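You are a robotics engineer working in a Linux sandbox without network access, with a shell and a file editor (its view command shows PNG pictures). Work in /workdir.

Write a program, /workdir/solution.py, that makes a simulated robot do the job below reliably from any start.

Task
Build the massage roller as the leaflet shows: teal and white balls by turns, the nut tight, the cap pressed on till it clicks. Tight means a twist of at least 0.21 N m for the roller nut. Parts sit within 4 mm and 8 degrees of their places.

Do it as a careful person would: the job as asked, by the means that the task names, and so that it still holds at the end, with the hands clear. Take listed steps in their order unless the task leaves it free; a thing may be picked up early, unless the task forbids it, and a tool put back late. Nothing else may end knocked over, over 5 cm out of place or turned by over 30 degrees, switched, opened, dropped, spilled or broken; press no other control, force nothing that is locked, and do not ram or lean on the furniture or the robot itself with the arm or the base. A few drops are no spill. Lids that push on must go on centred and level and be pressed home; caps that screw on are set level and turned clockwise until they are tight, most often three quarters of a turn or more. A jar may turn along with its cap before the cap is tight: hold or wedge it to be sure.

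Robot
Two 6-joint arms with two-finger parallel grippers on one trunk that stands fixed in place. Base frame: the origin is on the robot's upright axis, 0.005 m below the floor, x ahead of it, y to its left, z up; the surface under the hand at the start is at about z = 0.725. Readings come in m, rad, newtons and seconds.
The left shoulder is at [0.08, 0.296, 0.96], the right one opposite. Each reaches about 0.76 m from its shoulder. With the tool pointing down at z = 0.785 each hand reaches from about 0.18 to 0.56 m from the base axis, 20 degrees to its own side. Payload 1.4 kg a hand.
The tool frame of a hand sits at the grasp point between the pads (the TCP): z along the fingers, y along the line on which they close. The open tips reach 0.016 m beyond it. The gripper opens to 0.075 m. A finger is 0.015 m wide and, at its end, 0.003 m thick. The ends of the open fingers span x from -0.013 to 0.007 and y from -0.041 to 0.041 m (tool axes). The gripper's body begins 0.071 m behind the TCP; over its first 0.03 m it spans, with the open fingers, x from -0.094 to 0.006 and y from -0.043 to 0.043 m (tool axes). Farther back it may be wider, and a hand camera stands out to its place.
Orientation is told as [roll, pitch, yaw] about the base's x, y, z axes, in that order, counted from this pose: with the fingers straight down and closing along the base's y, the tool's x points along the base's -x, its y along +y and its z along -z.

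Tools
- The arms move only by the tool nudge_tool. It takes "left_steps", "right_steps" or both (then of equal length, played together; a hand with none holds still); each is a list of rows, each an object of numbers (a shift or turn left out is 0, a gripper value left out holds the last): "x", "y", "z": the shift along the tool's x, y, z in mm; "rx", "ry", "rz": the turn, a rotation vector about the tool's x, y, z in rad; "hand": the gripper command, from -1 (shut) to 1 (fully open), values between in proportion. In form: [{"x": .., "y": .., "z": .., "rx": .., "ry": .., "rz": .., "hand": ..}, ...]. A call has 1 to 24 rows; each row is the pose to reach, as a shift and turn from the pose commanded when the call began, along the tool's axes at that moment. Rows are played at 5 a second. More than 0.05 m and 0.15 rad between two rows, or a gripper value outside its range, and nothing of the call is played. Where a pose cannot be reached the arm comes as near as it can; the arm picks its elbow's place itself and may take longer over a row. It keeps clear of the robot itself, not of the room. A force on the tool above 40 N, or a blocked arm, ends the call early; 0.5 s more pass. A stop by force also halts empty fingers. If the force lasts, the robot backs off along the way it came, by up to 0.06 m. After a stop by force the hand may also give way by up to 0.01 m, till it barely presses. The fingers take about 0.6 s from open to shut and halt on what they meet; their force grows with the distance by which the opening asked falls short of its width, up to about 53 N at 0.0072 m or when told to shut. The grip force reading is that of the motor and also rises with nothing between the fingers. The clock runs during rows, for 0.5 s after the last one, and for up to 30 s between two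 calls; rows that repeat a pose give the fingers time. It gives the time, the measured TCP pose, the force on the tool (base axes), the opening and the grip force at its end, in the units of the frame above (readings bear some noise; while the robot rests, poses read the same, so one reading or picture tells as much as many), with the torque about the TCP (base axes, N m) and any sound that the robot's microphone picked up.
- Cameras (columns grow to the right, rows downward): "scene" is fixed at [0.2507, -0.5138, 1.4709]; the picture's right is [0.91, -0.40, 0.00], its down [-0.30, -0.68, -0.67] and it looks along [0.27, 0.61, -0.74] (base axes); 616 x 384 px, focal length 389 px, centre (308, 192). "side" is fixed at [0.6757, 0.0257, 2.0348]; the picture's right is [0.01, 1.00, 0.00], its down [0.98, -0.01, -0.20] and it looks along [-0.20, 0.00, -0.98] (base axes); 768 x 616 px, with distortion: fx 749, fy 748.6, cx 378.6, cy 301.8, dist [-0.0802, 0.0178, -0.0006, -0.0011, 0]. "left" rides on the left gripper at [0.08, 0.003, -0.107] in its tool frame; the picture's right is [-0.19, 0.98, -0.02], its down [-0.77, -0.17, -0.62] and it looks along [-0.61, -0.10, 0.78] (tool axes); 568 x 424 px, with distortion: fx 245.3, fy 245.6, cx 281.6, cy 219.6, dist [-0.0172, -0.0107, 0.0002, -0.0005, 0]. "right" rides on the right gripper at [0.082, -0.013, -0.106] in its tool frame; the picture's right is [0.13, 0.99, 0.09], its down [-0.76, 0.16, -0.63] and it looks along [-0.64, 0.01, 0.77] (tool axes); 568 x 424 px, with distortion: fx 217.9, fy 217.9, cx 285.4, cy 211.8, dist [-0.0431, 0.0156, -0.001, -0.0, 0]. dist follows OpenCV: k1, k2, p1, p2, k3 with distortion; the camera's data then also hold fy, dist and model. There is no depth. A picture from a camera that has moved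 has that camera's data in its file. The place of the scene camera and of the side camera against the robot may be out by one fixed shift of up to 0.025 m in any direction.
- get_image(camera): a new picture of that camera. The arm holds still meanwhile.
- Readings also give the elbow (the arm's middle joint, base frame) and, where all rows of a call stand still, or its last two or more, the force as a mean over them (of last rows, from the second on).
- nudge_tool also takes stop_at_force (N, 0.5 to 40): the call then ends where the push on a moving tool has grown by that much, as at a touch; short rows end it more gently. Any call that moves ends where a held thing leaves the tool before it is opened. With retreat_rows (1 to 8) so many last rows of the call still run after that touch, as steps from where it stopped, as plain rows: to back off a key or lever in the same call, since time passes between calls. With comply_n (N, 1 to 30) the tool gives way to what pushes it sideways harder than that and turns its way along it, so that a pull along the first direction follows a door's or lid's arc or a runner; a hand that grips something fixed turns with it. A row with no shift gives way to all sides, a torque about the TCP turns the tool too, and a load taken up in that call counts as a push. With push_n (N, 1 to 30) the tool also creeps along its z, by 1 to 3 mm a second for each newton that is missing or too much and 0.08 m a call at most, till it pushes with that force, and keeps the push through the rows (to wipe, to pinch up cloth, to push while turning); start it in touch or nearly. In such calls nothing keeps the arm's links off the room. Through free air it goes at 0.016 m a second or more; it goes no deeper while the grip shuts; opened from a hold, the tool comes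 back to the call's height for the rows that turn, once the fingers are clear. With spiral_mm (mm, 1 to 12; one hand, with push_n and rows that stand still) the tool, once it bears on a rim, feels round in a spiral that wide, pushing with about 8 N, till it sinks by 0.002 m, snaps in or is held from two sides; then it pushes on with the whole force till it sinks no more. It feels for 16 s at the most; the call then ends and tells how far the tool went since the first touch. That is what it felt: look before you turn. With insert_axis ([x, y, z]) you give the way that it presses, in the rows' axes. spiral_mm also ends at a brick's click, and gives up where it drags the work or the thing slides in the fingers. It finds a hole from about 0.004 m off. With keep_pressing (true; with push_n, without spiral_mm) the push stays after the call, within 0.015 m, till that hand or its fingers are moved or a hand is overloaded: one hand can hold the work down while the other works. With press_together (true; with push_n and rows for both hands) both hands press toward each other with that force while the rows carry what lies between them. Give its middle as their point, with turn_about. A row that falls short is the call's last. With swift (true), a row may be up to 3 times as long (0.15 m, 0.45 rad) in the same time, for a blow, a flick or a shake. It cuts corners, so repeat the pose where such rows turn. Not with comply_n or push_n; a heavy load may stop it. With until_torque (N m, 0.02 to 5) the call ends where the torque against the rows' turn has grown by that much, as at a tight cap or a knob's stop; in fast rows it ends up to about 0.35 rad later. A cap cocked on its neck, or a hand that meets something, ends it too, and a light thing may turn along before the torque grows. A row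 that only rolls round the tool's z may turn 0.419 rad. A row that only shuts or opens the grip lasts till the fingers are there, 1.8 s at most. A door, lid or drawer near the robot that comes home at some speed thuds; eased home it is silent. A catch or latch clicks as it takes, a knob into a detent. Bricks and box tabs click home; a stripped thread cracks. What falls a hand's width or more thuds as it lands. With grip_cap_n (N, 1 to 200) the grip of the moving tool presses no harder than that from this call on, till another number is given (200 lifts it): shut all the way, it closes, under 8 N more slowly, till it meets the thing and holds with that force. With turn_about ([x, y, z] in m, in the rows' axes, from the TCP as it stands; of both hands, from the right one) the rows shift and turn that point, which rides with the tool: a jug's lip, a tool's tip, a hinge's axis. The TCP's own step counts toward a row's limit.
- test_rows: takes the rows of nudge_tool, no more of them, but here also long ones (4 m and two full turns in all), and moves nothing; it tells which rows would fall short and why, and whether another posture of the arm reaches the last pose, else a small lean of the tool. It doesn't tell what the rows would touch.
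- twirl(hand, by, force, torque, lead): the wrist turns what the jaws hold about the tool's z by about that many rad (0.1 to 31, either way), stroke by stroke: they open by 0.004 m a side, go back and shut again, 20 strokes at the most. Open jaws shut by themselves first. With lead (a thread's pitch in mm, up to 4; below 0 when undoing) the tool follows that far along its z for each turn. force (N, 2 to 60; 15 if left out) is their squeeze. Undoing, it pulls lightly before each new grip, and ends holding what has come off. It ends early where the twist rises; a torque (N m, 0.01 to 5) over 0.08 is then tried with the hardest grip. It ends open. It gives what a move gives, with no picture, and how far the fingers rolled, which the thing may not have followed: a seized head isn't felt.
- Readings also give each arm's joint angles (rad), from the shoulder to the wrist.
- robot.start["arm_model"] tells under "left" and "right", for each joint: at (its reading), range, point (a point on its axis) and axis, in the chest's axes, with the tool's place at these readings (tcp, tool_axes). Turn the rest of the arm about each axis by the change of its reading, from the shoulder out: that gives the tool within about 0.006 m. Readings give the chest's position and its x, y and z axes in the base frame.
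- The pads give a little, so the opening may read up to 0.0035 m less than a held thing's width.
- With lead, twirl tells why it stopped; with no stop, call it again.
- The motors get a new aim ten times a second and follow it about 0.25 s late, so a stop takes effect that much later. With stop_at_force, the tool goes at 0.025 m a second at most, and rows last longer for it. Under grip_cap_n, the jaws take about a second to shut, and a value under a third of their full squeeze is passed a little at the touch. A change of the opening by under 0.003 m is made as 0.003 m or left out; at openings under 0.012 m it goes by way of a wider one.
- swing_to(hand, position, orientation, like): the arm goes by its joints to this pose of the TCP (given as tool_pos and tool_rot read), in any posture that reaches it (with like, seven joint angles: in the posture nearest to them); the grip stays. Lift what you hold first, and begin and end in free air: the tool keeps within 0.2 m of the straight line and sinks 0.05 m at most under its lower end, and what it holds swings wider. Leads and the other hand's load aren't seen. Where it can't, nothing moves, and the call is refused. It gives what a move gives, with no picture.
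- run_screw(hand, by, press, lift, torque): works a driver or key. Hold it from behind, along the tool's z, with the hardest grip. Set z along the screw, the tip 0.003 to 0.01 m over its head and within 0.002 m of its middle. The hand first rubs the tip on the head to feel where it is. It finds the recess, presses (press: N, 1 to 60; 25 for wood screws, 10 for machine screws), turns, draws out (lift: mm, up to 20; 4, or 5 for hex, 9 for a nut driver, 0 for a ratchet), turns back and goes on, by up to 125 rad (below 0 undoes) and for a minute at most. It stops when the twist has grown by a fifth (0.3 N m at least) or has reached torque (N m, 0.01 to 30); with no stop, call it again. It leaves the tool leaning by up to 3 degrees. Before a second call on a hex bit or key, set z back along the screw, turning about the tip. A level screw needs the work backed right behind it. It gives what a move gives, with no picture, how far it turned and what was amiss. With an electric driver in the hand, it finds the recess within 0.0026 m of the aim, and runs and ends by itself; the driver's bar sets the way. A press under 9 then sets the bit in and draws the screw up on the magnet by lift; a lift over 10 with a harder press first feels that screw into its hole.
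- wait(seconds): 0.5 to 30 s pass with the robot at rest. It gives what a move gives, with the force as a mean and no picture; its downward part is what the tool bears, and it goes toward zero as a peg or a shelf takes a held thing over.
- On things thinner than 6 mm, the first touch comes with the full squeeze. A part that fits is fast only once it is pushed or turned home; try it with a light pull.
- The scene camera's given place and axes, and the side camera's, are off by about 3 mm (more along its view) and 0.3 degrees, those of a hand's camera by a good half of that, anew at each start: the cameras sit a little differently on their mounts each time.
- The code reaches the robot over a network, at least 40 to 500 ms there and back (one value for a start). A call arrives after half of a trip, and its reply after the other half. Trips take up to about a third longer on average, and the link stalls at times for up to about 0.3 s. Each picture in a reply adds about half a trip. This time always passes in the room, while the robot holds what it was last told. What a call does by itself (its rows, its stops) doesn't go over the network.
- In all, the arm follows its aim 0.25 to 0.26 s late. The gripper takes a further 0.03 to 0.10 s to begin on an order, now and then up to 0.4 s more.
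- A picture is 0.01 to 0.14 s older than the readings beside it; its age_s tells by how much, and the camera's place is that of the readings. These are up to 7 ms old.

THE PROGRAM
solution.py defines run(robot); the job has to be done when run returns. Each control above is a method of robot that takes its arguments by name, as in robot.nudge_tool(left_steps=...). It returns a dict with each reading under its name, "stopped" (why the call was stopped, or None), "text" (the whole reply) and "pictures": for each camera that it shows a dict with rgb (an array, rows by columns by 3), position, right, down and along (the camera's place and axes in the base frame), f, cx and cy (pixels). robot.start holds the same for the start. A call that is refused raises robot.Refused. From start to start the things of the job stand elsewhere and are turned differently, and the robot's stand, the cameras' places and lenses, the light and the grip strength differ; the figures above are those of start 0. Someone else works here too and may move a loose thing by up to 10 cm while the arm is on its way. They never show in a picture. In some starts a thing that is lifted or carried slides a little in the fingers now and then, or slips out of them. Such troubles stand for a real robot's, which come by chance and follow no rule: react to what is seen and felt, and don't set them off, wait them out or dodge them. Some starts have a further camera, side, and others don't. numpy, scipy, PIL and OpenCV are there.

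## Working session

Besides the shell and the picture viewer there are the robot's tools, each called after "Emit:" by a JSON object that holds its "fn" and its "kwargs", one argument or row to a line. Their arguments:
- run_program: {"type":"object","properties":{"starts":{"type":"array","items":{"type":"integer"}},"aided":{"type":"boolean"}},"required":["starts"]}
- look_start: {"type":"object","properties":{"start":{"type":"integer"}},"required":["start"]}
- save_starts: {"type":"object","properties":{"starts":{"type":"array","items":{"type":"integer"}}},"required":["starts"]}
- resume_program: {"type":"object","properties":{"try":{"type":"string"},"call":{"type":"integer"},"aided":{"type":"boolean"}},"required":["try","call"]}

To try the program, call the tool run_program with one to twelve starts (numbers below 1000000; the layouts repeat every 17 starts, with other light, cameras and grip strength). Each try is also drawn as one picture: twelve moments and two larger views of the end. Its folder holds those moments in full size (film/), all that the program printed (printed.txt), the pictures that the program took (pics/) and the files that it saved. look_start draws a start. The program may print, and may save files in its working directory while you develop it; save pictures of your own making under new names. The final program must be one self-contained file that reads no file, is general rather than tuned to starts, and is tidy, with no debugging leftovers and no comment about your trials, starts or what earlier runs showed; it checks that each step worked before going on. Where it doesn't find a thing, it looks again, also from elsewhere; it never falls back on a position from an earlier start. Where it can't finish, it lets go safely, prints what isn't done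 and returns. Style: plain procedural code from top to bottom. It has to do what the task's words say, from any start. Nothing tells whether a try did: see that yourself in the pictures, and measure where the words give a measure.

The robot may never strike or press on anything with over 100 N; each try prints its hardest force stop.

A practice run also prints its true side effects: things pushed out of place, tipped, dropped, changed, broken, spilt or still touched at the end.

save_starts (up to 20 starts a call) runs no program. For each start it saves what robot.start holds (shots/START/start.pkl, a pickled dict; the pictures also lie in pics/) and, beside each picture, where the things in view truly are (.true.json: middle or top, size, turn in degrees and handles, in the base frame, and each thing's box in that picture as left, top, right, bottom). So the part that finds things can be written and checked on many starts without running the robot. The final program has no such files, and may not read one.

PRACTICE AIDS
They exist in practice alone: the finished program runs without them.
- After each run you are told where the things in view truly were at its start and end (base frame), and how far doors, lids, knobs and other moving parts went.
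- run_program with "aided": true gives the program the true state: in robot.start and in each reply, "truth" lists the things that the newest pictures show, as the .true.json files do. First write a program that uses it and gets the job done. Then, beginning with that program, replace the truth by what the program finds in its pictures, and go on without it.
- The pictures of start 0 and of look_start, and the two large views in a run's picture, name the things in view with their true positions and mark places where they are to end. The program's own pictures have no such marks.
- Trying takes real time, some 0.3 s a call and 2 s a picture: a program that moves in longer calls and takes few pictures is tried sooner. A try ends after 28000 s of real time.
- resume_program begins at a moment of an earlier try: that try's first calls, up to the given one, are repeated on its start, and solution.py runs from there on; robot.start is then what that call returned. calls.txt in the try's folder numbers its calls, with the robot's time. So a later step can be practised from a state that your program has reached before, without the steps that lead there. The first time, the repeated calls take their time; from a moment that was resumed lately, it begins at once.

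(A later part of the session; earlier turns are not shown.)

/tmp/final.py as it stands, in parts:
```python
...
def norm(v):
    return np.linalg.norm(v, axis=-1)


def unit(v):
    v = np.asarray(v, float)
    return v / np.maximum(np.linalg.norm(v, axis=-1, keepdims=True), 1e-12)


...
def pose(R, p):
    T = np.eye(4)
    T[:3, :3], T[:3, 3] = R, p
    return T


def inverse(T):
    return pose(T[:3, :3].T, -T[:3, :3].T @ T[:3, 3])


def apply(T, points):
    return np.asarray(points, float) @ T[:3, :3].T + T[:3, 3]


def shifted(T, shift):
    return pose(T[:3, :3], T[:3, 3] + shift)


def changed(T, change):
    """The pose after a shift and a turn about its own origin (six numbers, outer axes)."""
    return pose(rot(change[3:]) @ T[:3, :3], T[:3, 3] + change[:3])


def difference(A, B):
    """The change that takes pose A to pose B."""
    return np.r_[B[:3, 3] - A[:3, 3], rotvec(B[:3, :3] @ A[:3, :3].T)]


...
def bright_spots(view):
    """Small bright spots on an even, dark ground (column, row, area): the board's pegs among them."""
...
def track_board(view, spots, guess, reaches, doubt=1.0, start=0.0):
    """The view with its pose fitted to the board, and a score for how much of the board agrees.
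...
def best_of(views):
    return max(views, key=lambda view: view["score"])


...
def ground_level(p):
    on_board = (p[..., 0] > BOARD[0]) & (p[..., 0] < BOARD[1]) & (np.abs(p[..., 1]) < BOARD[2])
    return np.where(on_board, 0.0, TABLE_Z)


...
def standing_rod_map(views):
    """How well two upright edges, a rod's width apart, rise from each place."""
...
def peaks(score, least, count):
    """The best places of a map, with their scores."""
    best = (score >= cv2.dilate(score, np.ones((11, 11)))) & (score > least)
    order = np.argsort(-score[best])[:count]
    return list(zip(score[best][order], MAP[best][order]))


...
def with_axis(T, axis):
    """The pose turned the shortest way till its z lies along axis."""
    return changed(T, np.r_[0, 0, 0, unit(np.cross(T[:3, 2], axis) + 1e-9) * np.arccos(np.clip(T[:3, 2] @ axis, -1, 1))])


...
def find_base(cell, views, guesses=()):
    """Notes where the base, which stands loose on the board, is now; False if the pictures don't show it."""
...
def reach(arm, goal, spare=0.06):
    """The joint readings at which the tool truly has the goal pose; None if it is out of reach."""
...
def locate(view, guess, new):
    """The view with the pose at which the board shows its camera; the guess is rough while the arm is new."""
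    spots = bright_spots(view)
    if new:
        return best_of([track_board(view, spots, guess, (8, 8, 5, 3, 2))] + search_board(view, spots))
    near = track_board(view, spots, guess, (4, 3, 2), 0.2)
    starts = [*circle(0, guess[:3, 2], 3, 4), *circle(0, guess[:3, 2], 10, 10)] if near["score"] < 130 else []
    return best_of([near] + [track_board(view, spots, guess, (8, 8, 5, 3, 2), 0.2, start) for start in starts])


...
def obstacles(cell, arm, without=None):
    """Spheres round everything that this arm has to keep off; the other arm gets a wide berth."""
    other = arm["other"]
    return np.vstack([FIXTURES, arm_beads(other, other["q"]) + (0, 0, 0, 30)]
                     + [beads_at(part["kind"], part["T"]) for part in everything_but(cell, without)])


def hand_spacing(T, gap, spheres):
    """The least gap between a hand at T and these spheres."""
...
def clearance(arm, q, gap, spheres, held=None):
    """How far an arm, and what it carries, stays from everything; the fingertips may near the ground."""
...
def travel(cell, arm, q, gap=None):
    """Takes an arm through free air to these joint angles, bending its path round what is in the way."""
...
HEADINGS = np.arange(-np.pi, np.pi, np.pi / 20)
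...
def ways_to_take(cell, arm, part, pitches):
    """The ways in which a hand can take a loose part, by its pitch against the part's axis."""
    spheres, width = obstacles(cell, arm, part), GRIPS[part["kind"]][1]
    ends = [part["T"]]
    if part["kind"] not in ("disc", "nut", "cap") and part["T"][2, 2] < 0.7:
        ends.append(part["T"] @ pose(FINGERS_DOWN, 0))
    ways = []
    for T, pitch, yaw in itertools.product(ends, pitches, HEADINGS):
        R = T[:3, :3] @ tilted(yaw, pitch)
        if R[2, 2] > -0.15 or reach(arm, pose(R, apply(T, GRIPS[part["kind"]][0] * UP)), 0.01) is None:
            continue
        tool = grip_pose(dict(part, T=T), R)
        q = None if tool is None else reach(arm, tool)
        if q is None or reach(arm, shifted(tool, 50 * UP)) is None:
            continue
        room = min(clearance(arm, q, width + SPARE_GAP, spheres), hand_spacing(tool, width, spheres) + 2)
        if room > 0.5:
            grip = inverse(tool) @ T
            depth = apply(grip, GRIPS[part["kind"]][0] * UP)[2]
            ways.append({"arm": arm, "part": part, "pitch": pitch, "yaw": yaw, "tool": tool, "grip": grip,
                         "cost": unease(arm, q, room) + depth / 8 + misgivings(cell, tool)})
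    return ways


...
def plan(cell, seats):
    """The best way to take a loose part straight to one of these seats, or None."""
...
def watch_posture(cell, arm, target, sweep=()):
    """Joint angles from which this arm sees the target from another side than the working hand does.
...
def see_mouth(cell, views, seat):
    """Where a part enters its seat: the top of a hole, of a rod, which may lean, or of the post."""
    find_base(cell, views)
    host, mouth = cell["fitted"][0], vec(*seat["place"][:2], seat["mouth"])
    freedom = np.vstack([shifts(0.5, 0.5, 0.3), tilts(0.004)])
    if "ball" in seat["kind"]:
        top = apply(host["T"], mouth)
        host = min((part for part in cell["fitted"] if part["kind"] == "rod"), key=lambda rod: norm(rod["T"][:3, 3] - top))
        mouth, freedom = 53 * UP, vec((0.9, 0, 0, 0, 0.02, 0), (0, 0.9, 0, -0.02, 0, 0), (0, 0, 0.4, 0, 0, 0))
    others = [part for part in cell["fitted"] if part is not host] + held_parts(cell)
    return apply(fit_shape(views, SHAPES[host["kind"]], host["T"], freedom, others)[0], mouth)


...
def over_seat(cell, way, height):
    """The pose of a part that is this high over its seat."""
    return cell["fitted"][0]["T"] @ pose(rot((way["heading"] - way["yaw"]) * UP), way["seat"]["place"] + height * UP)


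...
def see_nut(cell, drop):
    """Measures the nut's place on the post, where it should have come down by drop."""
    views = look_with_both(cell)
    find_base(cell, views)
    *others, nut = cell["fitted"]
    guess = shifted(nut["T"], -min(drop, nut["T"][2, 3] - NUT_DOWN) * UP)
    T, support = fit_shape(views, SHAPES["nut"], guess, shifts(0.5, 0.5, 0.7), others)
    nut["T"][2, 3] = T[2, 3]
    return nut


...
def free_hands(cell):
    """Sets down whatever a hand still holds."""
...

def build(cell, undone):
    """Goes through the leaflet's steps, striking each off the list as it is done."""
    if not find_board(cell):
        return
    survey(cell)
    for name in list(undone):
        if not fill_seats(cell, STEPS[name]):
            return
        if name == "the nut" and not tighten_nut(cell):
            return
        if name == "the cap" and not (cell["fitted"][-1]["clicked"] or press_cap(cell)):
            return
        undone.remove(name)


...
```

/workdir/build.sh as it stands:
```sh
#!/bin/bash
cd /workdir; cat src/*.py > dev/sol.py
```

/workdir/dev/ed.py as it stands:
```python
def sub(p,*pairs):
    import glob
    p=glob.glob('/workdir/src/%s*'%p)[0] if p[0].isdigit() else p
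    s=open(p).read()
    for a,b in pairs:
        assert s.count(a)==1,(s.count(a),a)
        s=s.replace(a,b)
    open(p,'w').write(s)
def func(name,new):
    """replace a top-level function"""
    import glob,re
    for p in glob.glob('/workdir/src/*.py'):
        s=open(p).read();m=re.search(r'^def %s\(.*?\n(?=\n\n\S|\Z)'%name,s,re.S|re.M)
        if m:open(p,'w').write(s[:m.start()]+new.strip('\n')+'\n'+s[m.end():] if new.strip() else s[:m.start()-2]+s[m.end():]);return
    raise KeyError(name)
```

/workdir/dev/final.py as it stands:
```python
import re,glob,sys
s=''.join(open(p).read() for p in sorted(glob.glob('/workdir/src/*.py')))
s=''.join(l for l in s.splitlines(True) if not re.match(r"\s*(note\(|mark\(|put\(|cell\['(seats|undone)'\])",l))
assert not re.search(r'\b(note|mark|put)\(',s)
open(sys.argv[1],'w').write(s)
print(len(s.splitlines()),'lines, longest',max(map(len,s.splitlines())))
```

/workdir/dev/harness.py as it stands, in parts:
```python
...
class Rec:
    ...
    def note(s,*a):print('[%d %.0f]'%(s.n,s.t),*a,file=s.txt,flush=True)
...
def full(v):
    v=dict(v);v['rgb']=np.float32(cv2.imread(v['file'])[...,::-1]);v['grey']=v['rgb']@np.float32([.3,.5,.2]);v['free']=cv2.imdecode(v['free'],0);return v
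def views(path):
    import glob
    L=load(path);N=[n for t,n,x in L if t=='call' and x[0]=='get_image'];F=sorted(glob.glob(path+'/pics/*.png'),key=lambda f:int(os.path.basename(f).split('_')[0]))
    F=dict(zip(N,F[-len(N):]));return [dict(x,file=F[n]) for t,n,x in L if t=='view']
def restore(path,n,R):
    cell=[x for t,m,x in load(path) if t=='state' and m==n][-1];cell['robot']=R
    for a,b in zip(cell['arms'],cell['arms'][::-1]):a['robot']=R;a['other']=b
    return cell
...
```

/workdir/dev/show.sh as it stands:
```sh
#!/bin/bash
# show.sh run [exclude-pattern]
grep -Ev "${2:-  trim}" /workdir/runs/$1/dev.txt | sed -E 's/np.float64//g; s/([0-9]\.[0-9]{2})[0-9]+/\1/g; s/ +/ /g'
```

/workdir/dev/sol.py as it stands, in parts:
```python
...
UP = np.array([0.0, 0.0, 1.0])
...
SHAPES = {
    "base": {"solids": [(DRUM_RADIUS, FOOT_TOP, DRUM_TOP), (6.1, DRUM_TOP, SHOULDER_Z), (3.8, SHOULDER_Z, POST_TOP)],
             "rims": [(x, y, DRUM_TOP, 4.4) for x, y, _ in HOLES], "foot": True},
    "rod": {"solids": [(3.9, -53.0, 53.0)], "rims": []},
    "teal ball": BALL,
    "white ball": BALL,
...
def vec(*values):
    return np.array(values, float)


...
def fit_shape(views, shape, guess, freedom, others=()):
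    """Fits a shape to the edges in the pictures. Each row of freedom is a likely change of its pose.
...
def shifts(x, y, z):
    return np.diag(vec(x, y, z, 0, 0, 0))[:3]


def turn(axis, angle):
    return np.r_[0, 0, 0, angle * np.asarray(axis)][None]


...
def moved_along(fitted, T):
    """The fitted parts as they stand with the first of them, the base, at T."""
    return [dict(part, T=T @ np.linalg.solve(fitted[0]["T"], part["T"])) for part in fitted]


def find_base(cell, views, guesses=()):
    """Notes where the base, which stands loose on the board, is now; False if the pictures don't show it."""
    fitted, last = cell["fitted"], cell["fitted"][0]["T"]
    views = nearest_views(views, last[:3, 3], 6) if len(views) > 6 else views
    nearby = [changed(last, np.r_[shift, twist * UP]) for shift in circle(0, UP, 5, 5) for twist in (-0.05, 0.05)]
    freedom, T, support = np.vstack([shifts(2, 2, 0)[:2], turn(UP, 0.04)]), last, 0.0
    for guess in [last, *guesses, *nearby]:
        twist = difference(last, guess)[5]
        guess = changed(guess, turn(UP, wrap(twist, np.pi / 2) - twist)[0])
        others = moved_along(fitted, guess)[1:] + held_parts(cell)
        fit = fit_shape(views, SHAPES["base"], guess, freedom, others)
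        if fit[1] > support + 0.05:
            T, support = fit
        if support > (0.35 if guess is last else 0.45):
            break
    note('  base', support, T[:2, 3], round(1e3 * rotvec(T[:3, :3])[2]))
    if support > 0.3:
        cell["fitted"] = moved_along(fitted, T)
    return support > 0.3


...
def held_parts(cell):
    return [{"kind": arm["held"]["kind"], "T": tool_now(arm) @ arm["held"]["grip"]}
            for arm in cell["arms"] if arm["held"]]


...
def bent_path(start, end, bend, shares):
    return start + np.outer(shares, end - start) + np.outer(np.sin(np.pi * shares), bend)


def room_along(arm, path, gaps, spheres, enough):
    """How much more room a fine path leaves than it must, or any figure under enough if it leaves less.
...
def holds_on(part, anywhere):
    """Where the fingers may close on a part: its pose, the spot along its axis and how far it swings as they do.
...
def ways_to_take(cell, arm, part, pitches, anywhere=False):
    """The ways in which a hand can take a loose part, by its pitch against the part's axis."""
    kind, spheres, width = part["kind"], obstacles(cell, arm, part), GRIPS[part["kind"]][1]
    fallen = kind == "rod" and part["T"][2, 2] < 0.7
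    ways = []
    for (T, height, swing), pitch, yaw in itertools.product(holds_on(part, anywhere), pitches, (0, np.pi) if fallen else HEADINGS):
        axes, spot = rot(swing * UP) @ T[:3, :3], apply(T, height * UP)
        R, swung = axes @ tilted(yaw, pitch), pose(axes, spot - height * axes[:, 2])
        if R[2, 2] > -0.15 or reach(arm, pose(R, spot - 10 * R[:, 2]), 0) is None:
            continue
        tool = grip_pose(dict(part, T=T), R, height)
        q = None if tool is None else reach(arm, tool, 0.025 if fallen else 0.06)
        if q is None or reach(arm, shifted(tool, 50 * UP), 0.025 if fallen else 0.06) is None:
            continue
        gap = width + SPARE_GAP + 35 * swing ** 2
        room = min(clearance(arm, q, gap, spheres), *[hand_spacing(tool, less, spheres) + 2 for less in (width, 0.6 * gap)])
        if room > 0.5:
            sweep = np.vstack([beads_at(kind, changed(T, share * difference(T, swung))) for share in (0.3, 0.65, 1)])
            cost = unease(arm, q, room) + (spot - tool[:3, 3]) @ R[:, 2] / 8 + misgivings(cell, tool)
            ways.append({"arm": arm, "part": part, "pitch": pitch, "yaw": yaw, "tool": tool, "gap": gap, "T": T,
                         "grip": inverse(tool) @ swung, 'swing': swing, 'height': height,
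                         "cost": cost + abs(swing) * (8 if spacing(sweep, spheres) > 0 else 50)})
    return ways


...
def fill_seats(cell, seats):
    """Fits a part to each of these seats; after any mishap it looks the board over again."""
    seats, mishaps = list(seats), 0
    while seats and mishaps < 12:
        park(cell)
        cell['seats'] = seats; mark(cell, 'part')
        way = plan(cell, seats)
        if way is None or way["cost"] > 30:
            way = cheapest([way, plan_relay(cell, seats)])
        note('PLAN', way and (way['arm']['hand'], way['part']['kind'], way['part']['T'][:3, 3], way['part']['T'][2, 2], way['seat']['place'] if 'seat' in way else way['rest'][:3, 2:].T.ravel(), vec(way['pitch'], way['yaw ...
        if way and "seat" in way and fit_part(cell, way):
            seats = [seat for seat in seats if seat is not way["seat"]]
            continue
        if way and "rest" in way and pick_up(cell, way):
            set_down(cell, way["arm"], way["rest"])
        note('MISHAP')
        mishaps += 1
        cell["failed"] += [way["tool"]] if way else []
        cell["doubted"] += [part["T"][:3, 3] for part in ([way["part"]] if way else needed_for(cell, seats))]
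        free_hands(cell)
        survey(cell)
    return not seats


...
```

```bash
cd /workdir && python - <<'E'
import sys; sys.path.insert(0,'dev')
from ed import *
sub('35',("""    freedom, T, support = np.vstack([shifts(2, 2, 0)[:2], turn(UP, 0.04)]), last, 0.0
""","""    freedom, T, support = np.vstack([shifts(2, 2, 0)[:2], turn(UP, 0.04)]), last, 0.0
    as_one = ("base", "disc")       # the disc hides much of the base, but shows its place as well
    shape = dict(SHAPES["base"], solids=[solid + part["T"][2, 3] * vec(0, 1, 1) for part in fitted if part["kind"] in as_one
                                         for solid in SHAPES[part["kind"]]["solids"]])
"""),("""        others = moved_along(fitted, guess)[1:] + held_parts(cell)
        fit = fit_shape(views, SHAPES["base"], guess, freedom, others)
""","""        others = [part for part in moved_along(fitted, guess) if part["kind"] not in as_one] + held_parts(cell)
        fit = fit_shape(views, shape, guess, freedom, others)
"""))
E
./build.sh; dev/show.sh 032_start208 '  trim|travel|base' | awk -F'[][ ]' '$2>=492 && $2<=610' | cut -c1-130 | grep -v '  sink' | head -50;  dev/show.sh 032_start211 '  trim|travel|base' | awk -F'[][ ]' '$2>=464 && $2<=512' | cut -c1-130
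```

```text
[492 858] MARK part cpu 123
[492 858] PLAN ('right', 'white ball', array([ -57.49, -287.88, 6.2 ]), (1.0), array([ 20.7, -20.7, 69.4]), array([ 0.6 , -0.63, -
[494 864] pick 50 0.63 [ 0.33 -0.19 0.04] 94.14 False
[496 867] pick 28 0.64 [-0.21 0.01 -0.02] 83.19 False
[500 873] pick 0 0.63 [-0.04 -0.16 0.01] 71.91 False
[501 875] gap 27.40 [-0.68 0.79 0.27]
[506 887] held 0.68 [-0.23 -0.31 0.21 0. -0. -0.03] wide -0.00 [-0. 0. 0. -0. 0. 0.] [251, 262]
[509 890] held 0.59 [ 0.11 0.05 -0.15 -0. -0. -0. ] wide 0.00 [ 0. -0. -0. 0. 0. -0.] [235, 241]
[510 891] trimmed by [-2.14 1.85 -2.84] over 6.32 mouth [ 18.87 -18.5 118.89]
[512 891] held 0.57 [-0.15 0. -0.09 -0. 0. -0.05] wide 0.01 [-0. 0. 0. 0. -0. 0.] [243, 231]
[515 896] trimmed by [ 0.24 -0.85 -0.32] over 4.36 mouth [ 19.31 -18.96 118.99]
[515 896] sink [ 19.93 -18.41 123.03] -4.7 [ 1. -3. 2. -2. 15. 1.]
[516 898] sink [ 17.94 -18.39 117.64] 0.5 [-1. 30. -8. 2. 3. -0.]
[517 899] sink [ 17.8 -18.42 117.17] 2.0 [-0. 40. -2. 0. 1. -0.]
[517 899] FEEL [ 17.8 -18.42 117.17]
[518 903] sink [ 20.58 -20.88 116.95] 1.5 [ 1. 37. -1. 6. -15. -0.]
[519 904] sink [ 20.88 -20.46 116.72] 2.4 [-2. 42. 5. -3. -3. 0.]
[520 905] sink [ 20.91 -21.05 116.45] 3.7 [-0. 50. -2. -0. -2. -0.]
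[520 905] RETRY [ 20.91 -21.05 116.45] [ 19.31 -18.96 118.99]
[523 908] held 0.66 [ 0.17 -0.06 0.12 0. -0. -0.02] wide -0.00 [ 0. -0. -0. 0. -0. 0.] [263, 256]
[526 910] held 0.57 [ 0.14 -0.14 -0.05 -0. -0. 0. ] wide -0.00 [ 0. -0. -0. -0. 0. -0.] [247, 242]
[531 918] trimmed by [-3.25 2.91 -7.25] over 6.43 mouth [ 19.45 -19.01 118.88]
[533 918] held 0.58 [-0.06 0.08 0.02 0. -0. -0.05] wide 0.00 [-0. 0. 0. -0. 0. 0.] [220, 232]
[538 926] trimmed by [-0.7 -1.93 -0.25] over 0.32 mouth [ 19.41 -18.83 118.98]
[540 926] held 0.57 [-0.03 0.12 -0.01 -0. -0. 0.01] wide 0.00 [-0. 0. 0. -0. 0. -0.] [242, 231]
[540 926] trimmed by [0. 0. 0.] over -0.06 mouth [ 19.87 -20.6 119. ]
[540 926] sink [ 18.37 -19.42 118.94] -4.4 [ 1. -0. -3. 16. 2. 0.]
[541 928] sink [ 18.21 -19.5 117.37] 1.5 [-0. 36. -5. 4. 1. 0.]
[542 929] sink [ 18.2 -19.41 117.11] 2.7 [-1. 44. 2. -2. -2. -0.]
[542 929] FEEL [ 18.2 -19.41 117.11]
[543 933] sink [ 22.48 -21.5 116.95] 1.9 [ -1. 39. 4. 9. -23. -0.]
[544 934] sink [ 22.23 -21.15 116.75] 3.3 [-1. 48. -2. 0. -1. -1.]
[544 934] RETRY [ 22.23 -21.15 116.75] [ 19.87 -20.6 119. ]
[547 937] held 0.65 [-0.13 -0.05 0.11 -0. -0. 0.03] wide 0.00 [-0. 0. 0. 0. -0. 0.] [263, 235]
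[550 939] held 0.61 [ 0.05 -0.07 -0.01 -0. -0. 0. ] wide -0.00 [ 0. -0. -0. -0. -0. 0.] [247, 215]
[555 947] trimmed by [-2.39 2.51 -6.95] over 5.53 mouth [ 19.38 -19.14 118.97]
[557 947] held 0.56 [-0.03 0.21 0.02 0. 0. 0.01] wide -0.00 [-1. 0. 0. 0. -0. -0.] [240, 228]
[562 956] trimmed by [-2.14 -0.65 0.42] over -0.01 mouth [ 16.99 -21.19 118.93]
[564 956] held 0.57 [-0.07 0.06 -0.02 0. 0. -0.02] wide 0.00 [-0. 0. 0. -0. -0. 0.] [241, 219]
[569 964] trimmed by [1.67 2.23 0.33] over 0.12 mouth [ 19.93 -19.41 118.99]
[569 964] sink [ 19.71 -17.1 119.44] -4.4 [ 1. -1. 4. -21. -8. 0.]
[570 965] sink [ 20.33 -15.96 117.73] 1.2 [-1. 35. -3. 7. 2. 0.]
[571 966] sink [ 20.53 -16.64 117.04] 2.5 [-1. 43. -2. 1. -5. -1.]
[571 966] FEEL [ 20.53 -16.64 117.04]
[572 970] sink [ 22.43 -19.71 117.09] 2.2 [ 0. 41. -2. 3. -23. -0.]
[573 972] sink [ 24.07 -20.88 116.7 ] 3.0 [ 1. 46. 3. 1. -6. -0.]
[573 972] RETRY [ 24.07 -20.88 116.7 ] [ 19.93 -19.41 118.99]
[576 974] held 0.67 [-0.14 -0. 0.13 -0. -0. 0.04] wide -0.00 [-0. 0. 0. 0. 0. 0.] [266, 240]
[579 976] held 0.63 [ 0.11 -0.15 -0.03 -0. -0. 0. ] wide 0.00 [ 0. -0. -0. 0. 0. -0.] [244, 230]
[582 981] trimmed by [-4.2 1.05 -3.68] over 6.53 mouth [ 19.07 -18.55 118.87]
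[464 981] MARK part cpu 136
[464 981] PLAN ('left', 'white ball', array([-99.19, 150.82, 14.34]), (1.0), array([ 20.7, -20.7, 69.4]), array([ 0.45, -0.63, -0.
[466 987] pick 50 0.74 [-0.37 0.24 -0.03] 279.38 False
[468 990] pick 28 0.67 [-0.15 0.13 -0.02] 258.80 False
[470 993] pick 0 0.55 [ 0.03 -0.14 0.01] 177.37 False
[471 995] gap 27.79 [1.25 0.73 1.14]
[476 1009] held 0.60 [-0.24 -0.94 0.65 0. 0. 0.03] wide -0.02 [-1. 1. 0. 0. -0. 0.] [157, 381]
[479 1012] held 0.52 [-0.37 0.37 0.3 -0. -0. -0.02] wide -0.00 [-0. 0. 0. 0. 0. 0.] [169, 360]
[481 1018] trimmed by [-0.85 1.96 -1.41] over 6.19 mouth [ 17.59 -17.78 118.97]
[483 1018] held 0.49 [-0.24 0.08 0.15 -0. -0. 0.11] wide 0.03 [-0. 0. 0. 0. 0. 0.] [171, 360]
[483 1018] trimmed by [0. 0. 0.] over 5.75 mouth [ 17.2 -17.35 118.91]
[483 1018] sink [ 17.68 -18.19 124.67] -4.0 [ 1. -1. -1. -13. -12. 1.]
[484 1021] sink [ 17.06 -17.06 122.21] 1.1 [ 1. 33. -5. -1. -1. 0.]
[485 1022] sink [ 16.29 -16.8 118.23] 1.3 [-1. 35. 0. -2. -1. 0.]
[486 1023] sink [ 18.8 -18.23 117.6 ] 1.9 [ 1. 38. 6. 7. 1. -0.]
[487 1025] sink [ 19.13 -18.1 117.22] 3.1 [ 1. 46. 0. -1. 0. 0.]
[487 1025] FEEL [ 19.13 -18.1 117.22]
[488 1029] sink [ 21.13 -19.59 117.15] 2.4 [ 1. 42. 6. 5. 3. -0.]
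[489 1031] sink [ 21.83 -19.65 117.34] 3.6 [ 1. 50. 2. -1. 1. 0.]
[489 1031] RETRY [ 21.83 -19.65 117.34] [ 17.2 -17.35 118.91]
[492 1033] held 0.56 [-0.1 0.09 -0.02 -0. -0. 0.09] wide -0.03 [-0. 0. 0. 0. -0. 0.] [155, 378]
[495 1037] held 0.49 [-0.31 0.3 0.39 0. 0. 0. ] wide -0.05 [-1. 1. 1. 0. -0. 0.] [172, 359]
[499 1046] trimmed by [-3.2 3.09 -3.21] over 5.84 mouth [ 17.76 -17.93 118.95]
[501 1046] held 0.47 [-0.02 0.05 -0.06 -0. 0. 0.2 ] wide 0.00 [ 0. 0. -0. 0. -0. 0.] [167, 358]
[504 1053] trimmed by [-1. 0.72 -3.02] over 3.59 mouth [ 17.37 -17.9 118.95]
[506 1053] held 0.44 [ 0.07 0.07 -0.01 -0. 0. 0.23] wide -0.00 [ 0. -0. -0. 0. -0. 0.] [170, 354]
[506 1053] trimmed by [0. 0. 0.] over 0.69 mouth [ 17.16 -17.65 118.93]
[506 1053] sink [ 16.1 -16.16 119.63] -3.9 [ 0. 0. -12. 16. -0. -0.]
[507 1056] sink [ 16.37 -15.66 118.08] 1.1 [ 1. 33. -2. 1. -1. -0.]
[508 1057] sink [ 17.75 -16.51 117.68] 2.4 [ 0. 42. -2. 7. 1. -0.]
[508 1057] FEEL [ 17.75 -16.51 117.68]
[509 1062] sink [ 19.87 -18.46 117.79] 0.9 [ 1. 32. 15. 5. 6. 1.]
[510 1063] sink [ 19.77 -18.91 117.66] 2.3 [-1. 42. -2. 1. 0. -0.]
[511 1064] sink [ 21.51 -20.04 117.51] 2.6 [-0. 44. 11. -2. 0. -0.]
[512 1066] sink [ 21.78 -20.39 117.16] 3.5 [-0. 50. 5. -3. -0. 1.]
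[512 1066] RETRY [ 21.78 -20.39 117.16] [ 17.16 -17.65 118.93]
```

```bash
cd /workdir && cat dev/t70.py; grep -l "left the\|slip\|thud" runs/*/dev.txt | while read f; do if ! grep -q STRESS $f; then echo "$f: $(grep -E 'REPLY' $f | grep -v snap | cut -c1-140 | head -3 | tr '\n' '|')"; fi; done; ls -d runs/0{1,2,3}*/ | sed 's/runs.//; s/_start/:/; s/\///' | tr '\n' ' '
```

```text
import glob,re,numpy as np
for f in sorted(glob.glob('runs/02*/dev.txt')):
    out=[];kind=None;first=False;k=0
    for l in open(f):
        if 'PLAN' in l:
            m=re.search(r"'(left|right)', '([a-z ]+)'",l);kind=m and m.group(2)
        if '] gap ' in l: first=True;k+=1;cnt=0
        if '  held' in l: cnt+=1
        if 'SLID' in l:
            v=np.array(re.search(r'\[([^\[\]]*)\]\s*$',l).group(1).split(),float)
            out.append('%d%s:%.1f%s'%(k,kind[:2],np.linalg.norm(v[:3]),'' if cnt<=1 else '*'))
        if 'held thing' in l: out.append('%d%s:OUT'%(k,kind[:2]))
    if out:print(f.split('/')[1],' '.join(out))
runs/020_start8/dev.txt: [489 869] REPLY nudge_tool heard: thud|
runs/025_start22/dev.txt: [412 969] REPLY nudge_tool heard: thud, thud, thud, thud|
runs/025_start23/dev.txt: [95 227] REPLY nudge_tool heard: thud|
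runs/028_start103/dev.txt: [683 1185] REPLY nudge_tool stopped in row 9 (right hand): the held thing left the tool; the commanded pose is now the measured one|
runs/028_start110/dev.txt: [121 237] REPLY nudge_tool stopped in row 7 (right hand): the held thing left the tool; the commanded pose is now the measured one|
runs/028_start25/dev.txt: [122 238] REPLY nudge_tool stopped in row 6 (right hand): the held thing left the tool; the commanded pose is now the measured one|[767 1442] REPLY nudge_tool stops so far: 1, the hardest at 40 N | stopped in row 2 (right hand): the force on the tool passed its limit at |[768 1442] REPLY swing_to stops so far: 1, the hardest at 40 N|
runs/029_start110/dev.txt: [121 238] REPLY nudge_tool stopped in row 7 (right hand): the held thing left the tool; the commanded pose is now the measured one|
010:10 010:12 010:3 010:5 011:3 011:6 012:6 012:8 013:8 014:8 015:8 016:8 017:8 018:8 019:8 020:8 021:8 022:1 022:2 022:4 023:1 023:10 023:12 023:16 023:2 023:4 023:5 023:9 024:12 024:4 025:11 025:13 025:14 025:15 025:20 025:22 025:23 025:25 025:29 025:7 028:100 028:102 028:103 028:109 028:110 028:113 028:22 028:25 029:110 030:109 030:11 030:4 030:7 031:110 031:13 031:4 031:5 032:200 032:201 032:202 032:203 032:204 032:205 032:206 032:207 032:208 032:209 032:210 032:211 
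```

```bash
cd /workdir && python - <<'E'
import sys; sys.path.insert(0,'dev')
from ed import *
sub('65',("""                         "grip": inverse(tool) @ swung, 'swing': swing, 'height': height,
""","""                         "grip": inverse(tool) @ swung,
"""))
sub('70',(", way['swing'], way['height']",""),
("""    T, support = fit_shape(views, SHAPES["nut"], guess, shifts(0.5, 0.5, 0.7), others)
    note('NUT', T[:3, 3], support)
    nut["T"][2, 3] = T[2, 3]
""","""    nut["T"][2, 3] = fit_shape(views, SHAPES["nut"], guess, shifts(0.5, 0.5, 0.7), others)[0][2, 3]
    note('NUT', nut['T'][:3, 3])
"""),
("""    build(cell, undone)
    free_hands(cell)""","""    try:
        build(cell, undone)
    except robot.Refused as refusal:
        print("The robot refused a call:", refusal)
    free_hands(cell)"""))
E
./build.sh; python dev/final.py /tmp/f.py; python -m pyflakes /tmp/f.py 2>&1 | head; python - <<'E'
import ast,re
s=open('/tmp/f.py').read();t=ast.parse(s)
names=[n.name for n in t.body if isinstance(n,ast.FunctionDef)]+[x.id for n in t.body if isinstance(n,ast.Assign) for tt in n.targets for x in ast.walk(tt) if isinstance(x,ast.Name)]
print('unused',[n for n in names if len(re.findall(r'\b%s\b'%n,s))<2])
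for f in t.body:
    if isinstance(f,ast.FunctionDef):
        st={x.id for x in ast.walk(f) if isinstance(x,ast.Name) and isinstance(x.ctx,ast.Store)}|{a.arg for a in f.args.args};ld={x.id for x in ast.walk(f) if isinstance(x,ast.Name) and isinstance(x.ctx,ast.Load)}
        if st-ld-{'_'}:print(f.name,st-ld-{'_'})
print(sum(len(l)>120 for l in s.splitlines()))
print([l for l in s.splitlines() if "'" in re.sub(r'""".*?"""|#.*|"[^"]*"','',l) and not re.search(r"[a-z]'[a-z ]",l)])
E
```

```text
1998 lines, longest 131
python3.13: No module named pyflakes
unused []
12
[]
```

```bash
cd /workdir && awk 'length>120 && !/^ *(note|mark|put)\(/ {print FILENAME": "$0}' src/*.py
```

```text
src/30_pictures.py:             view["T"] = changed(T, -np.linalg.solve(certainty + prior, J.T @ (weight * miss) + prior @ difference(guess, T)))
src/35_find.py:     return [pose(np.eye(3), foot + (ground_level(foot) + 53) * UP) for _, foot in peaks(standing_rod_map(views), 0.1, 12)]
src/35_find.py:     return changed(T, np.r_[0, 0, 0, unit(np.cross(T[:3, 2], axis) + 1e-9) * np.arccos(np.clip(T[:3, 2] @ axis, -1, 1))])
src/35_find.py:     shape = dict(SHAPES["base"], solids=[solid + part["T"][2, 3] * vec(0, 1, 1) for part in fitted if part["kind"] in as_one
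src/45_look.py:     view = best_of([track_board(view, spots, guess, (12, 12, 8, 8, 5, 3, 2)[-3 * len(guesses) - 1:]) for guess in guesses])
src/50_motion.py:     gone = np.interp(range(len(path)), range(0, len(path), 10), np.r_[0, norm(np.diff(corners, axis=0)).max(1).cumsum()])
src/50_motion.py:     first, last = (clearance(arm, q, gap, spheres, arm["held"]) for q, gap in ((path[0], max(gaps)), (path[-1], gaps[1])))
src/65_plan.py:     for (T, height, swing), pitch, yaw in itertools.product(holds_on(part, anywhere), pitches, (0, np.pi) if fallen else HEADINGS):
src/65_plan.py:         room = min(clearance(arm, q, gap, spheres), *[hand_spacing(tool, less, spheres) + 2 for less in (width, 0.6 * gap)])
src/70_skills.py:     other, better = fit_shape(views, shape, fit_shape(views, shape, guess, slid, cell["fitted"])[0], firm, cell["fitted"])
src/70_skills.py:         host = min((part for part in cell["fitted"] if part["kind"] == "rod"), key=lambda rod: norm(rod["T"][:3, 3] - top))
src/70_skills.py:     travel(cell, watcher, watch_posture(cell, watcher, over_seat(cell, way, seat["mouth"] - seat["place"][2])[:3, 3]), 75)
```

```bash
cd /workdir && python - <<'E'
import sys; sys.path.insert(0,'dev')
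from ed import *
sub('30',("""            view["T"] = changed(T, -np.linalg.solve(certainty + prior, J.T @ (weight * miss) + prior @ difference(guess, T)))
""","""            pull = J.T @ (weight * miss) + prior @ difference(guess, T)
            view["T"] = changed(T, -np.linalg.solve(certainty + prior, pull))
"""))
sub('35',("""    return [pose(np.eye(3), foot + (ground_level(foot) + 53) * UP) for _, foot in peaks(standing_rod_map(views), 0.1, 12)]
""","""    feet = peaks(standing_rod_map(views), 0.1, 12)
    return [pose(np.eye(3), foot + (ground_level(foot) + 53) * UP) for _, foot in feet]
"""),("""    return changed(T, np.r_[0, 0, 0, unit(np.cross(T[:3, 2], axis) + 1e-9) * np.arccos(np.clip(T[:3, 2] @ axis, -1, 1))])
""","""    angle = np.arccos(np.clip(T[:3, 2] @ axis, -1, 1))
    return changed(T, turn(unit(np.cross(T[:3, 2], axis) + 1e-9), angle)[0])
"""),("""    shape = dict(SHAPES["base"], solids=[solid + part["T"][2, 3] * vec(0, 1, 1) for part in fitted if part["kind"] in as_one
                                         for solid in SHAPES[part["kind"]]["solids"]])
""","""    shape = dict(SHAPES["base"], solids=[solid + part["T"][2, 3] * vec(0, 1, 1) for part in fitted
                                         if part["kind"] in as_one for solid in SHAPES[part["kind"]]["solids"]])
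"""))
sub('45',("""    spots = bright_spots(view)
    view = best_of([track_board(view, spots, guess, (12, 12, 8, 8, 5, 3, 2)[-3 * len(guesses) - 1:]) for guess in guesses])
""","""    spots, reaches = bright_spots(view), (8, 5, 3, 2) if "scene" in cell else (12, 12, 8, 8, 5, 3, 2)
    view = best_of([track_board(view, spots, guess, reaches) for guess in guesses])
"""))
sub('50',("""    gone = np.interp(range(len(path)), range(0, len(path), 10), np.r_[0, norm(np.diff(corners, axis=0)).max(1).cumsum()])
    first, last = (clearance(arm, q, gap, spheres, arm["held"]) for q, gap in ((path[0], max(gaps)), (path[-1], gaps[1])))
""","""    strides = norm(np.diff(corners, axis=0)).max(1)
    gone = np.interp(range(len(path)), range(0, len(path), 10), np.r_[0, strides.cumsum()])
    first = clearance(arm, path[0], max(gaps), spheres, arm["held"])
    last = clearance(arm, path[-1], gaps[1], spheres, arm["held"])
"""))
sub('65',("""    ways = []
    for (T, height, swing), pitch, yaw in itertools.product(holds_on(part, anywhere), pitches, (0, np.pi) if fallen else HEADINGS):
""","""    ways, yaws, spare = [], (0, np.pi) if fallen else HEADINGS, 0.025 if fallen else 0.06
    for (T, height, swing), pitch, yaw in itertools.product(holds_on(part, anywhere), pitches, yaws):
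"""),("reach(arm, tool, 0.025 if fallen else 0.06)","reach(arm, tool, spare)"),("shifted(tool, 50 * UP), 0.025 if fallen else 0.06)","shifted(tool, 50 * UP), spare)"),
("""        room = min(clearance(arm, q, gap, spheres), *[hand_spacing(tool, less, spheres) + 2 for less in (width, 0.6 * gap)])
""","""        closing = [hand_spacing(tool, less, spheres) + 2 for less in (width, 0.6 * gap)]
        room = min(clearance(arm, q, gap, spheres), *closing)
"""))
sub('70',("""    other, better = fit_shape(views, shape, fit_shape(views, shape, guess, slid, cell["fitted"])[0], firm, cell["fitted"])
""","""    other = fit_shape(views, shape, guess, slid, cell["fitted"])[0]
    other, better = fit_shape(views, shape, other, firm, cell["fitted"])
"""),("""        top = apply(host["T"], mouth)
        host = min((part for part in cell["fitted"] if part["kind"] == "rod"), key=lambda rod: norm(rod["T"][:3, 3] - top))
""","""        top, rods = apply(host["T"], mouth), [part for part in cell["fitted"] if part["kind"] == "rod"]
        host = min(rods, key=lambda rod: norm(rod["T"][:3, 3] - top))
"""),("""    travel(cell, watcher, watch_posture(cell, watcher, over_seat(cell, way, seat["mouth"] - seat["place"][2])[:3, 3]), 75)
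""","""    mouth = over_seat(cell, way, seat["mouth"] - seat["place"][2])[:3, 3]
    travel(cell, watcher, watch_posture(cell, watcher, mouth), 75)
"""))
E
./build.sh; python dev/final.py solution.py; cp solution.py old/final_033.py; cp -r src old/src_033
cat > /tmp/t.py <<'E'
import sys;sys.path.insert(0,'/workdir/dev')
from viz import *
import harness as H,sol
sol.note=print;sol.put=lambda *a:0
r='runs/032_start206';V={v['n']:v for v in H.views(r)}
cell=H.restore(r,1038,None);vs=[H.full(V[m]) for m in (1068,1069)]
print(find_base(cell,vs));w=plan(cell,cell['seats']);print(w['cost'])
cell=H.restore(r,71,None);print(find_base(cell,[H.full(V[m]) for m in (86,87)]));w=plan(cell,cell['seats']);print(w['cost'],with_axis(np.eye(4),unit((1,0,1)))[:3,2])
a=cell['arms'][0];print(room_along(a,bent_path(a['q'],a['q']+.1,np.zeros(6),np.linspace(0,1,201)),(20,20),obstacles(cell,a),0))
E
python /tmp/t.py
```

```text
2006 lines, longest 120
  base 0.6247682043181935 [ 0.23 -0.45] -6
True
4.024340718974855
  base 0.6233825268457934 [-0.12 -0.16] -5
True
1.4886097777598404 [ 0.71 -0.    0.71]
15
```

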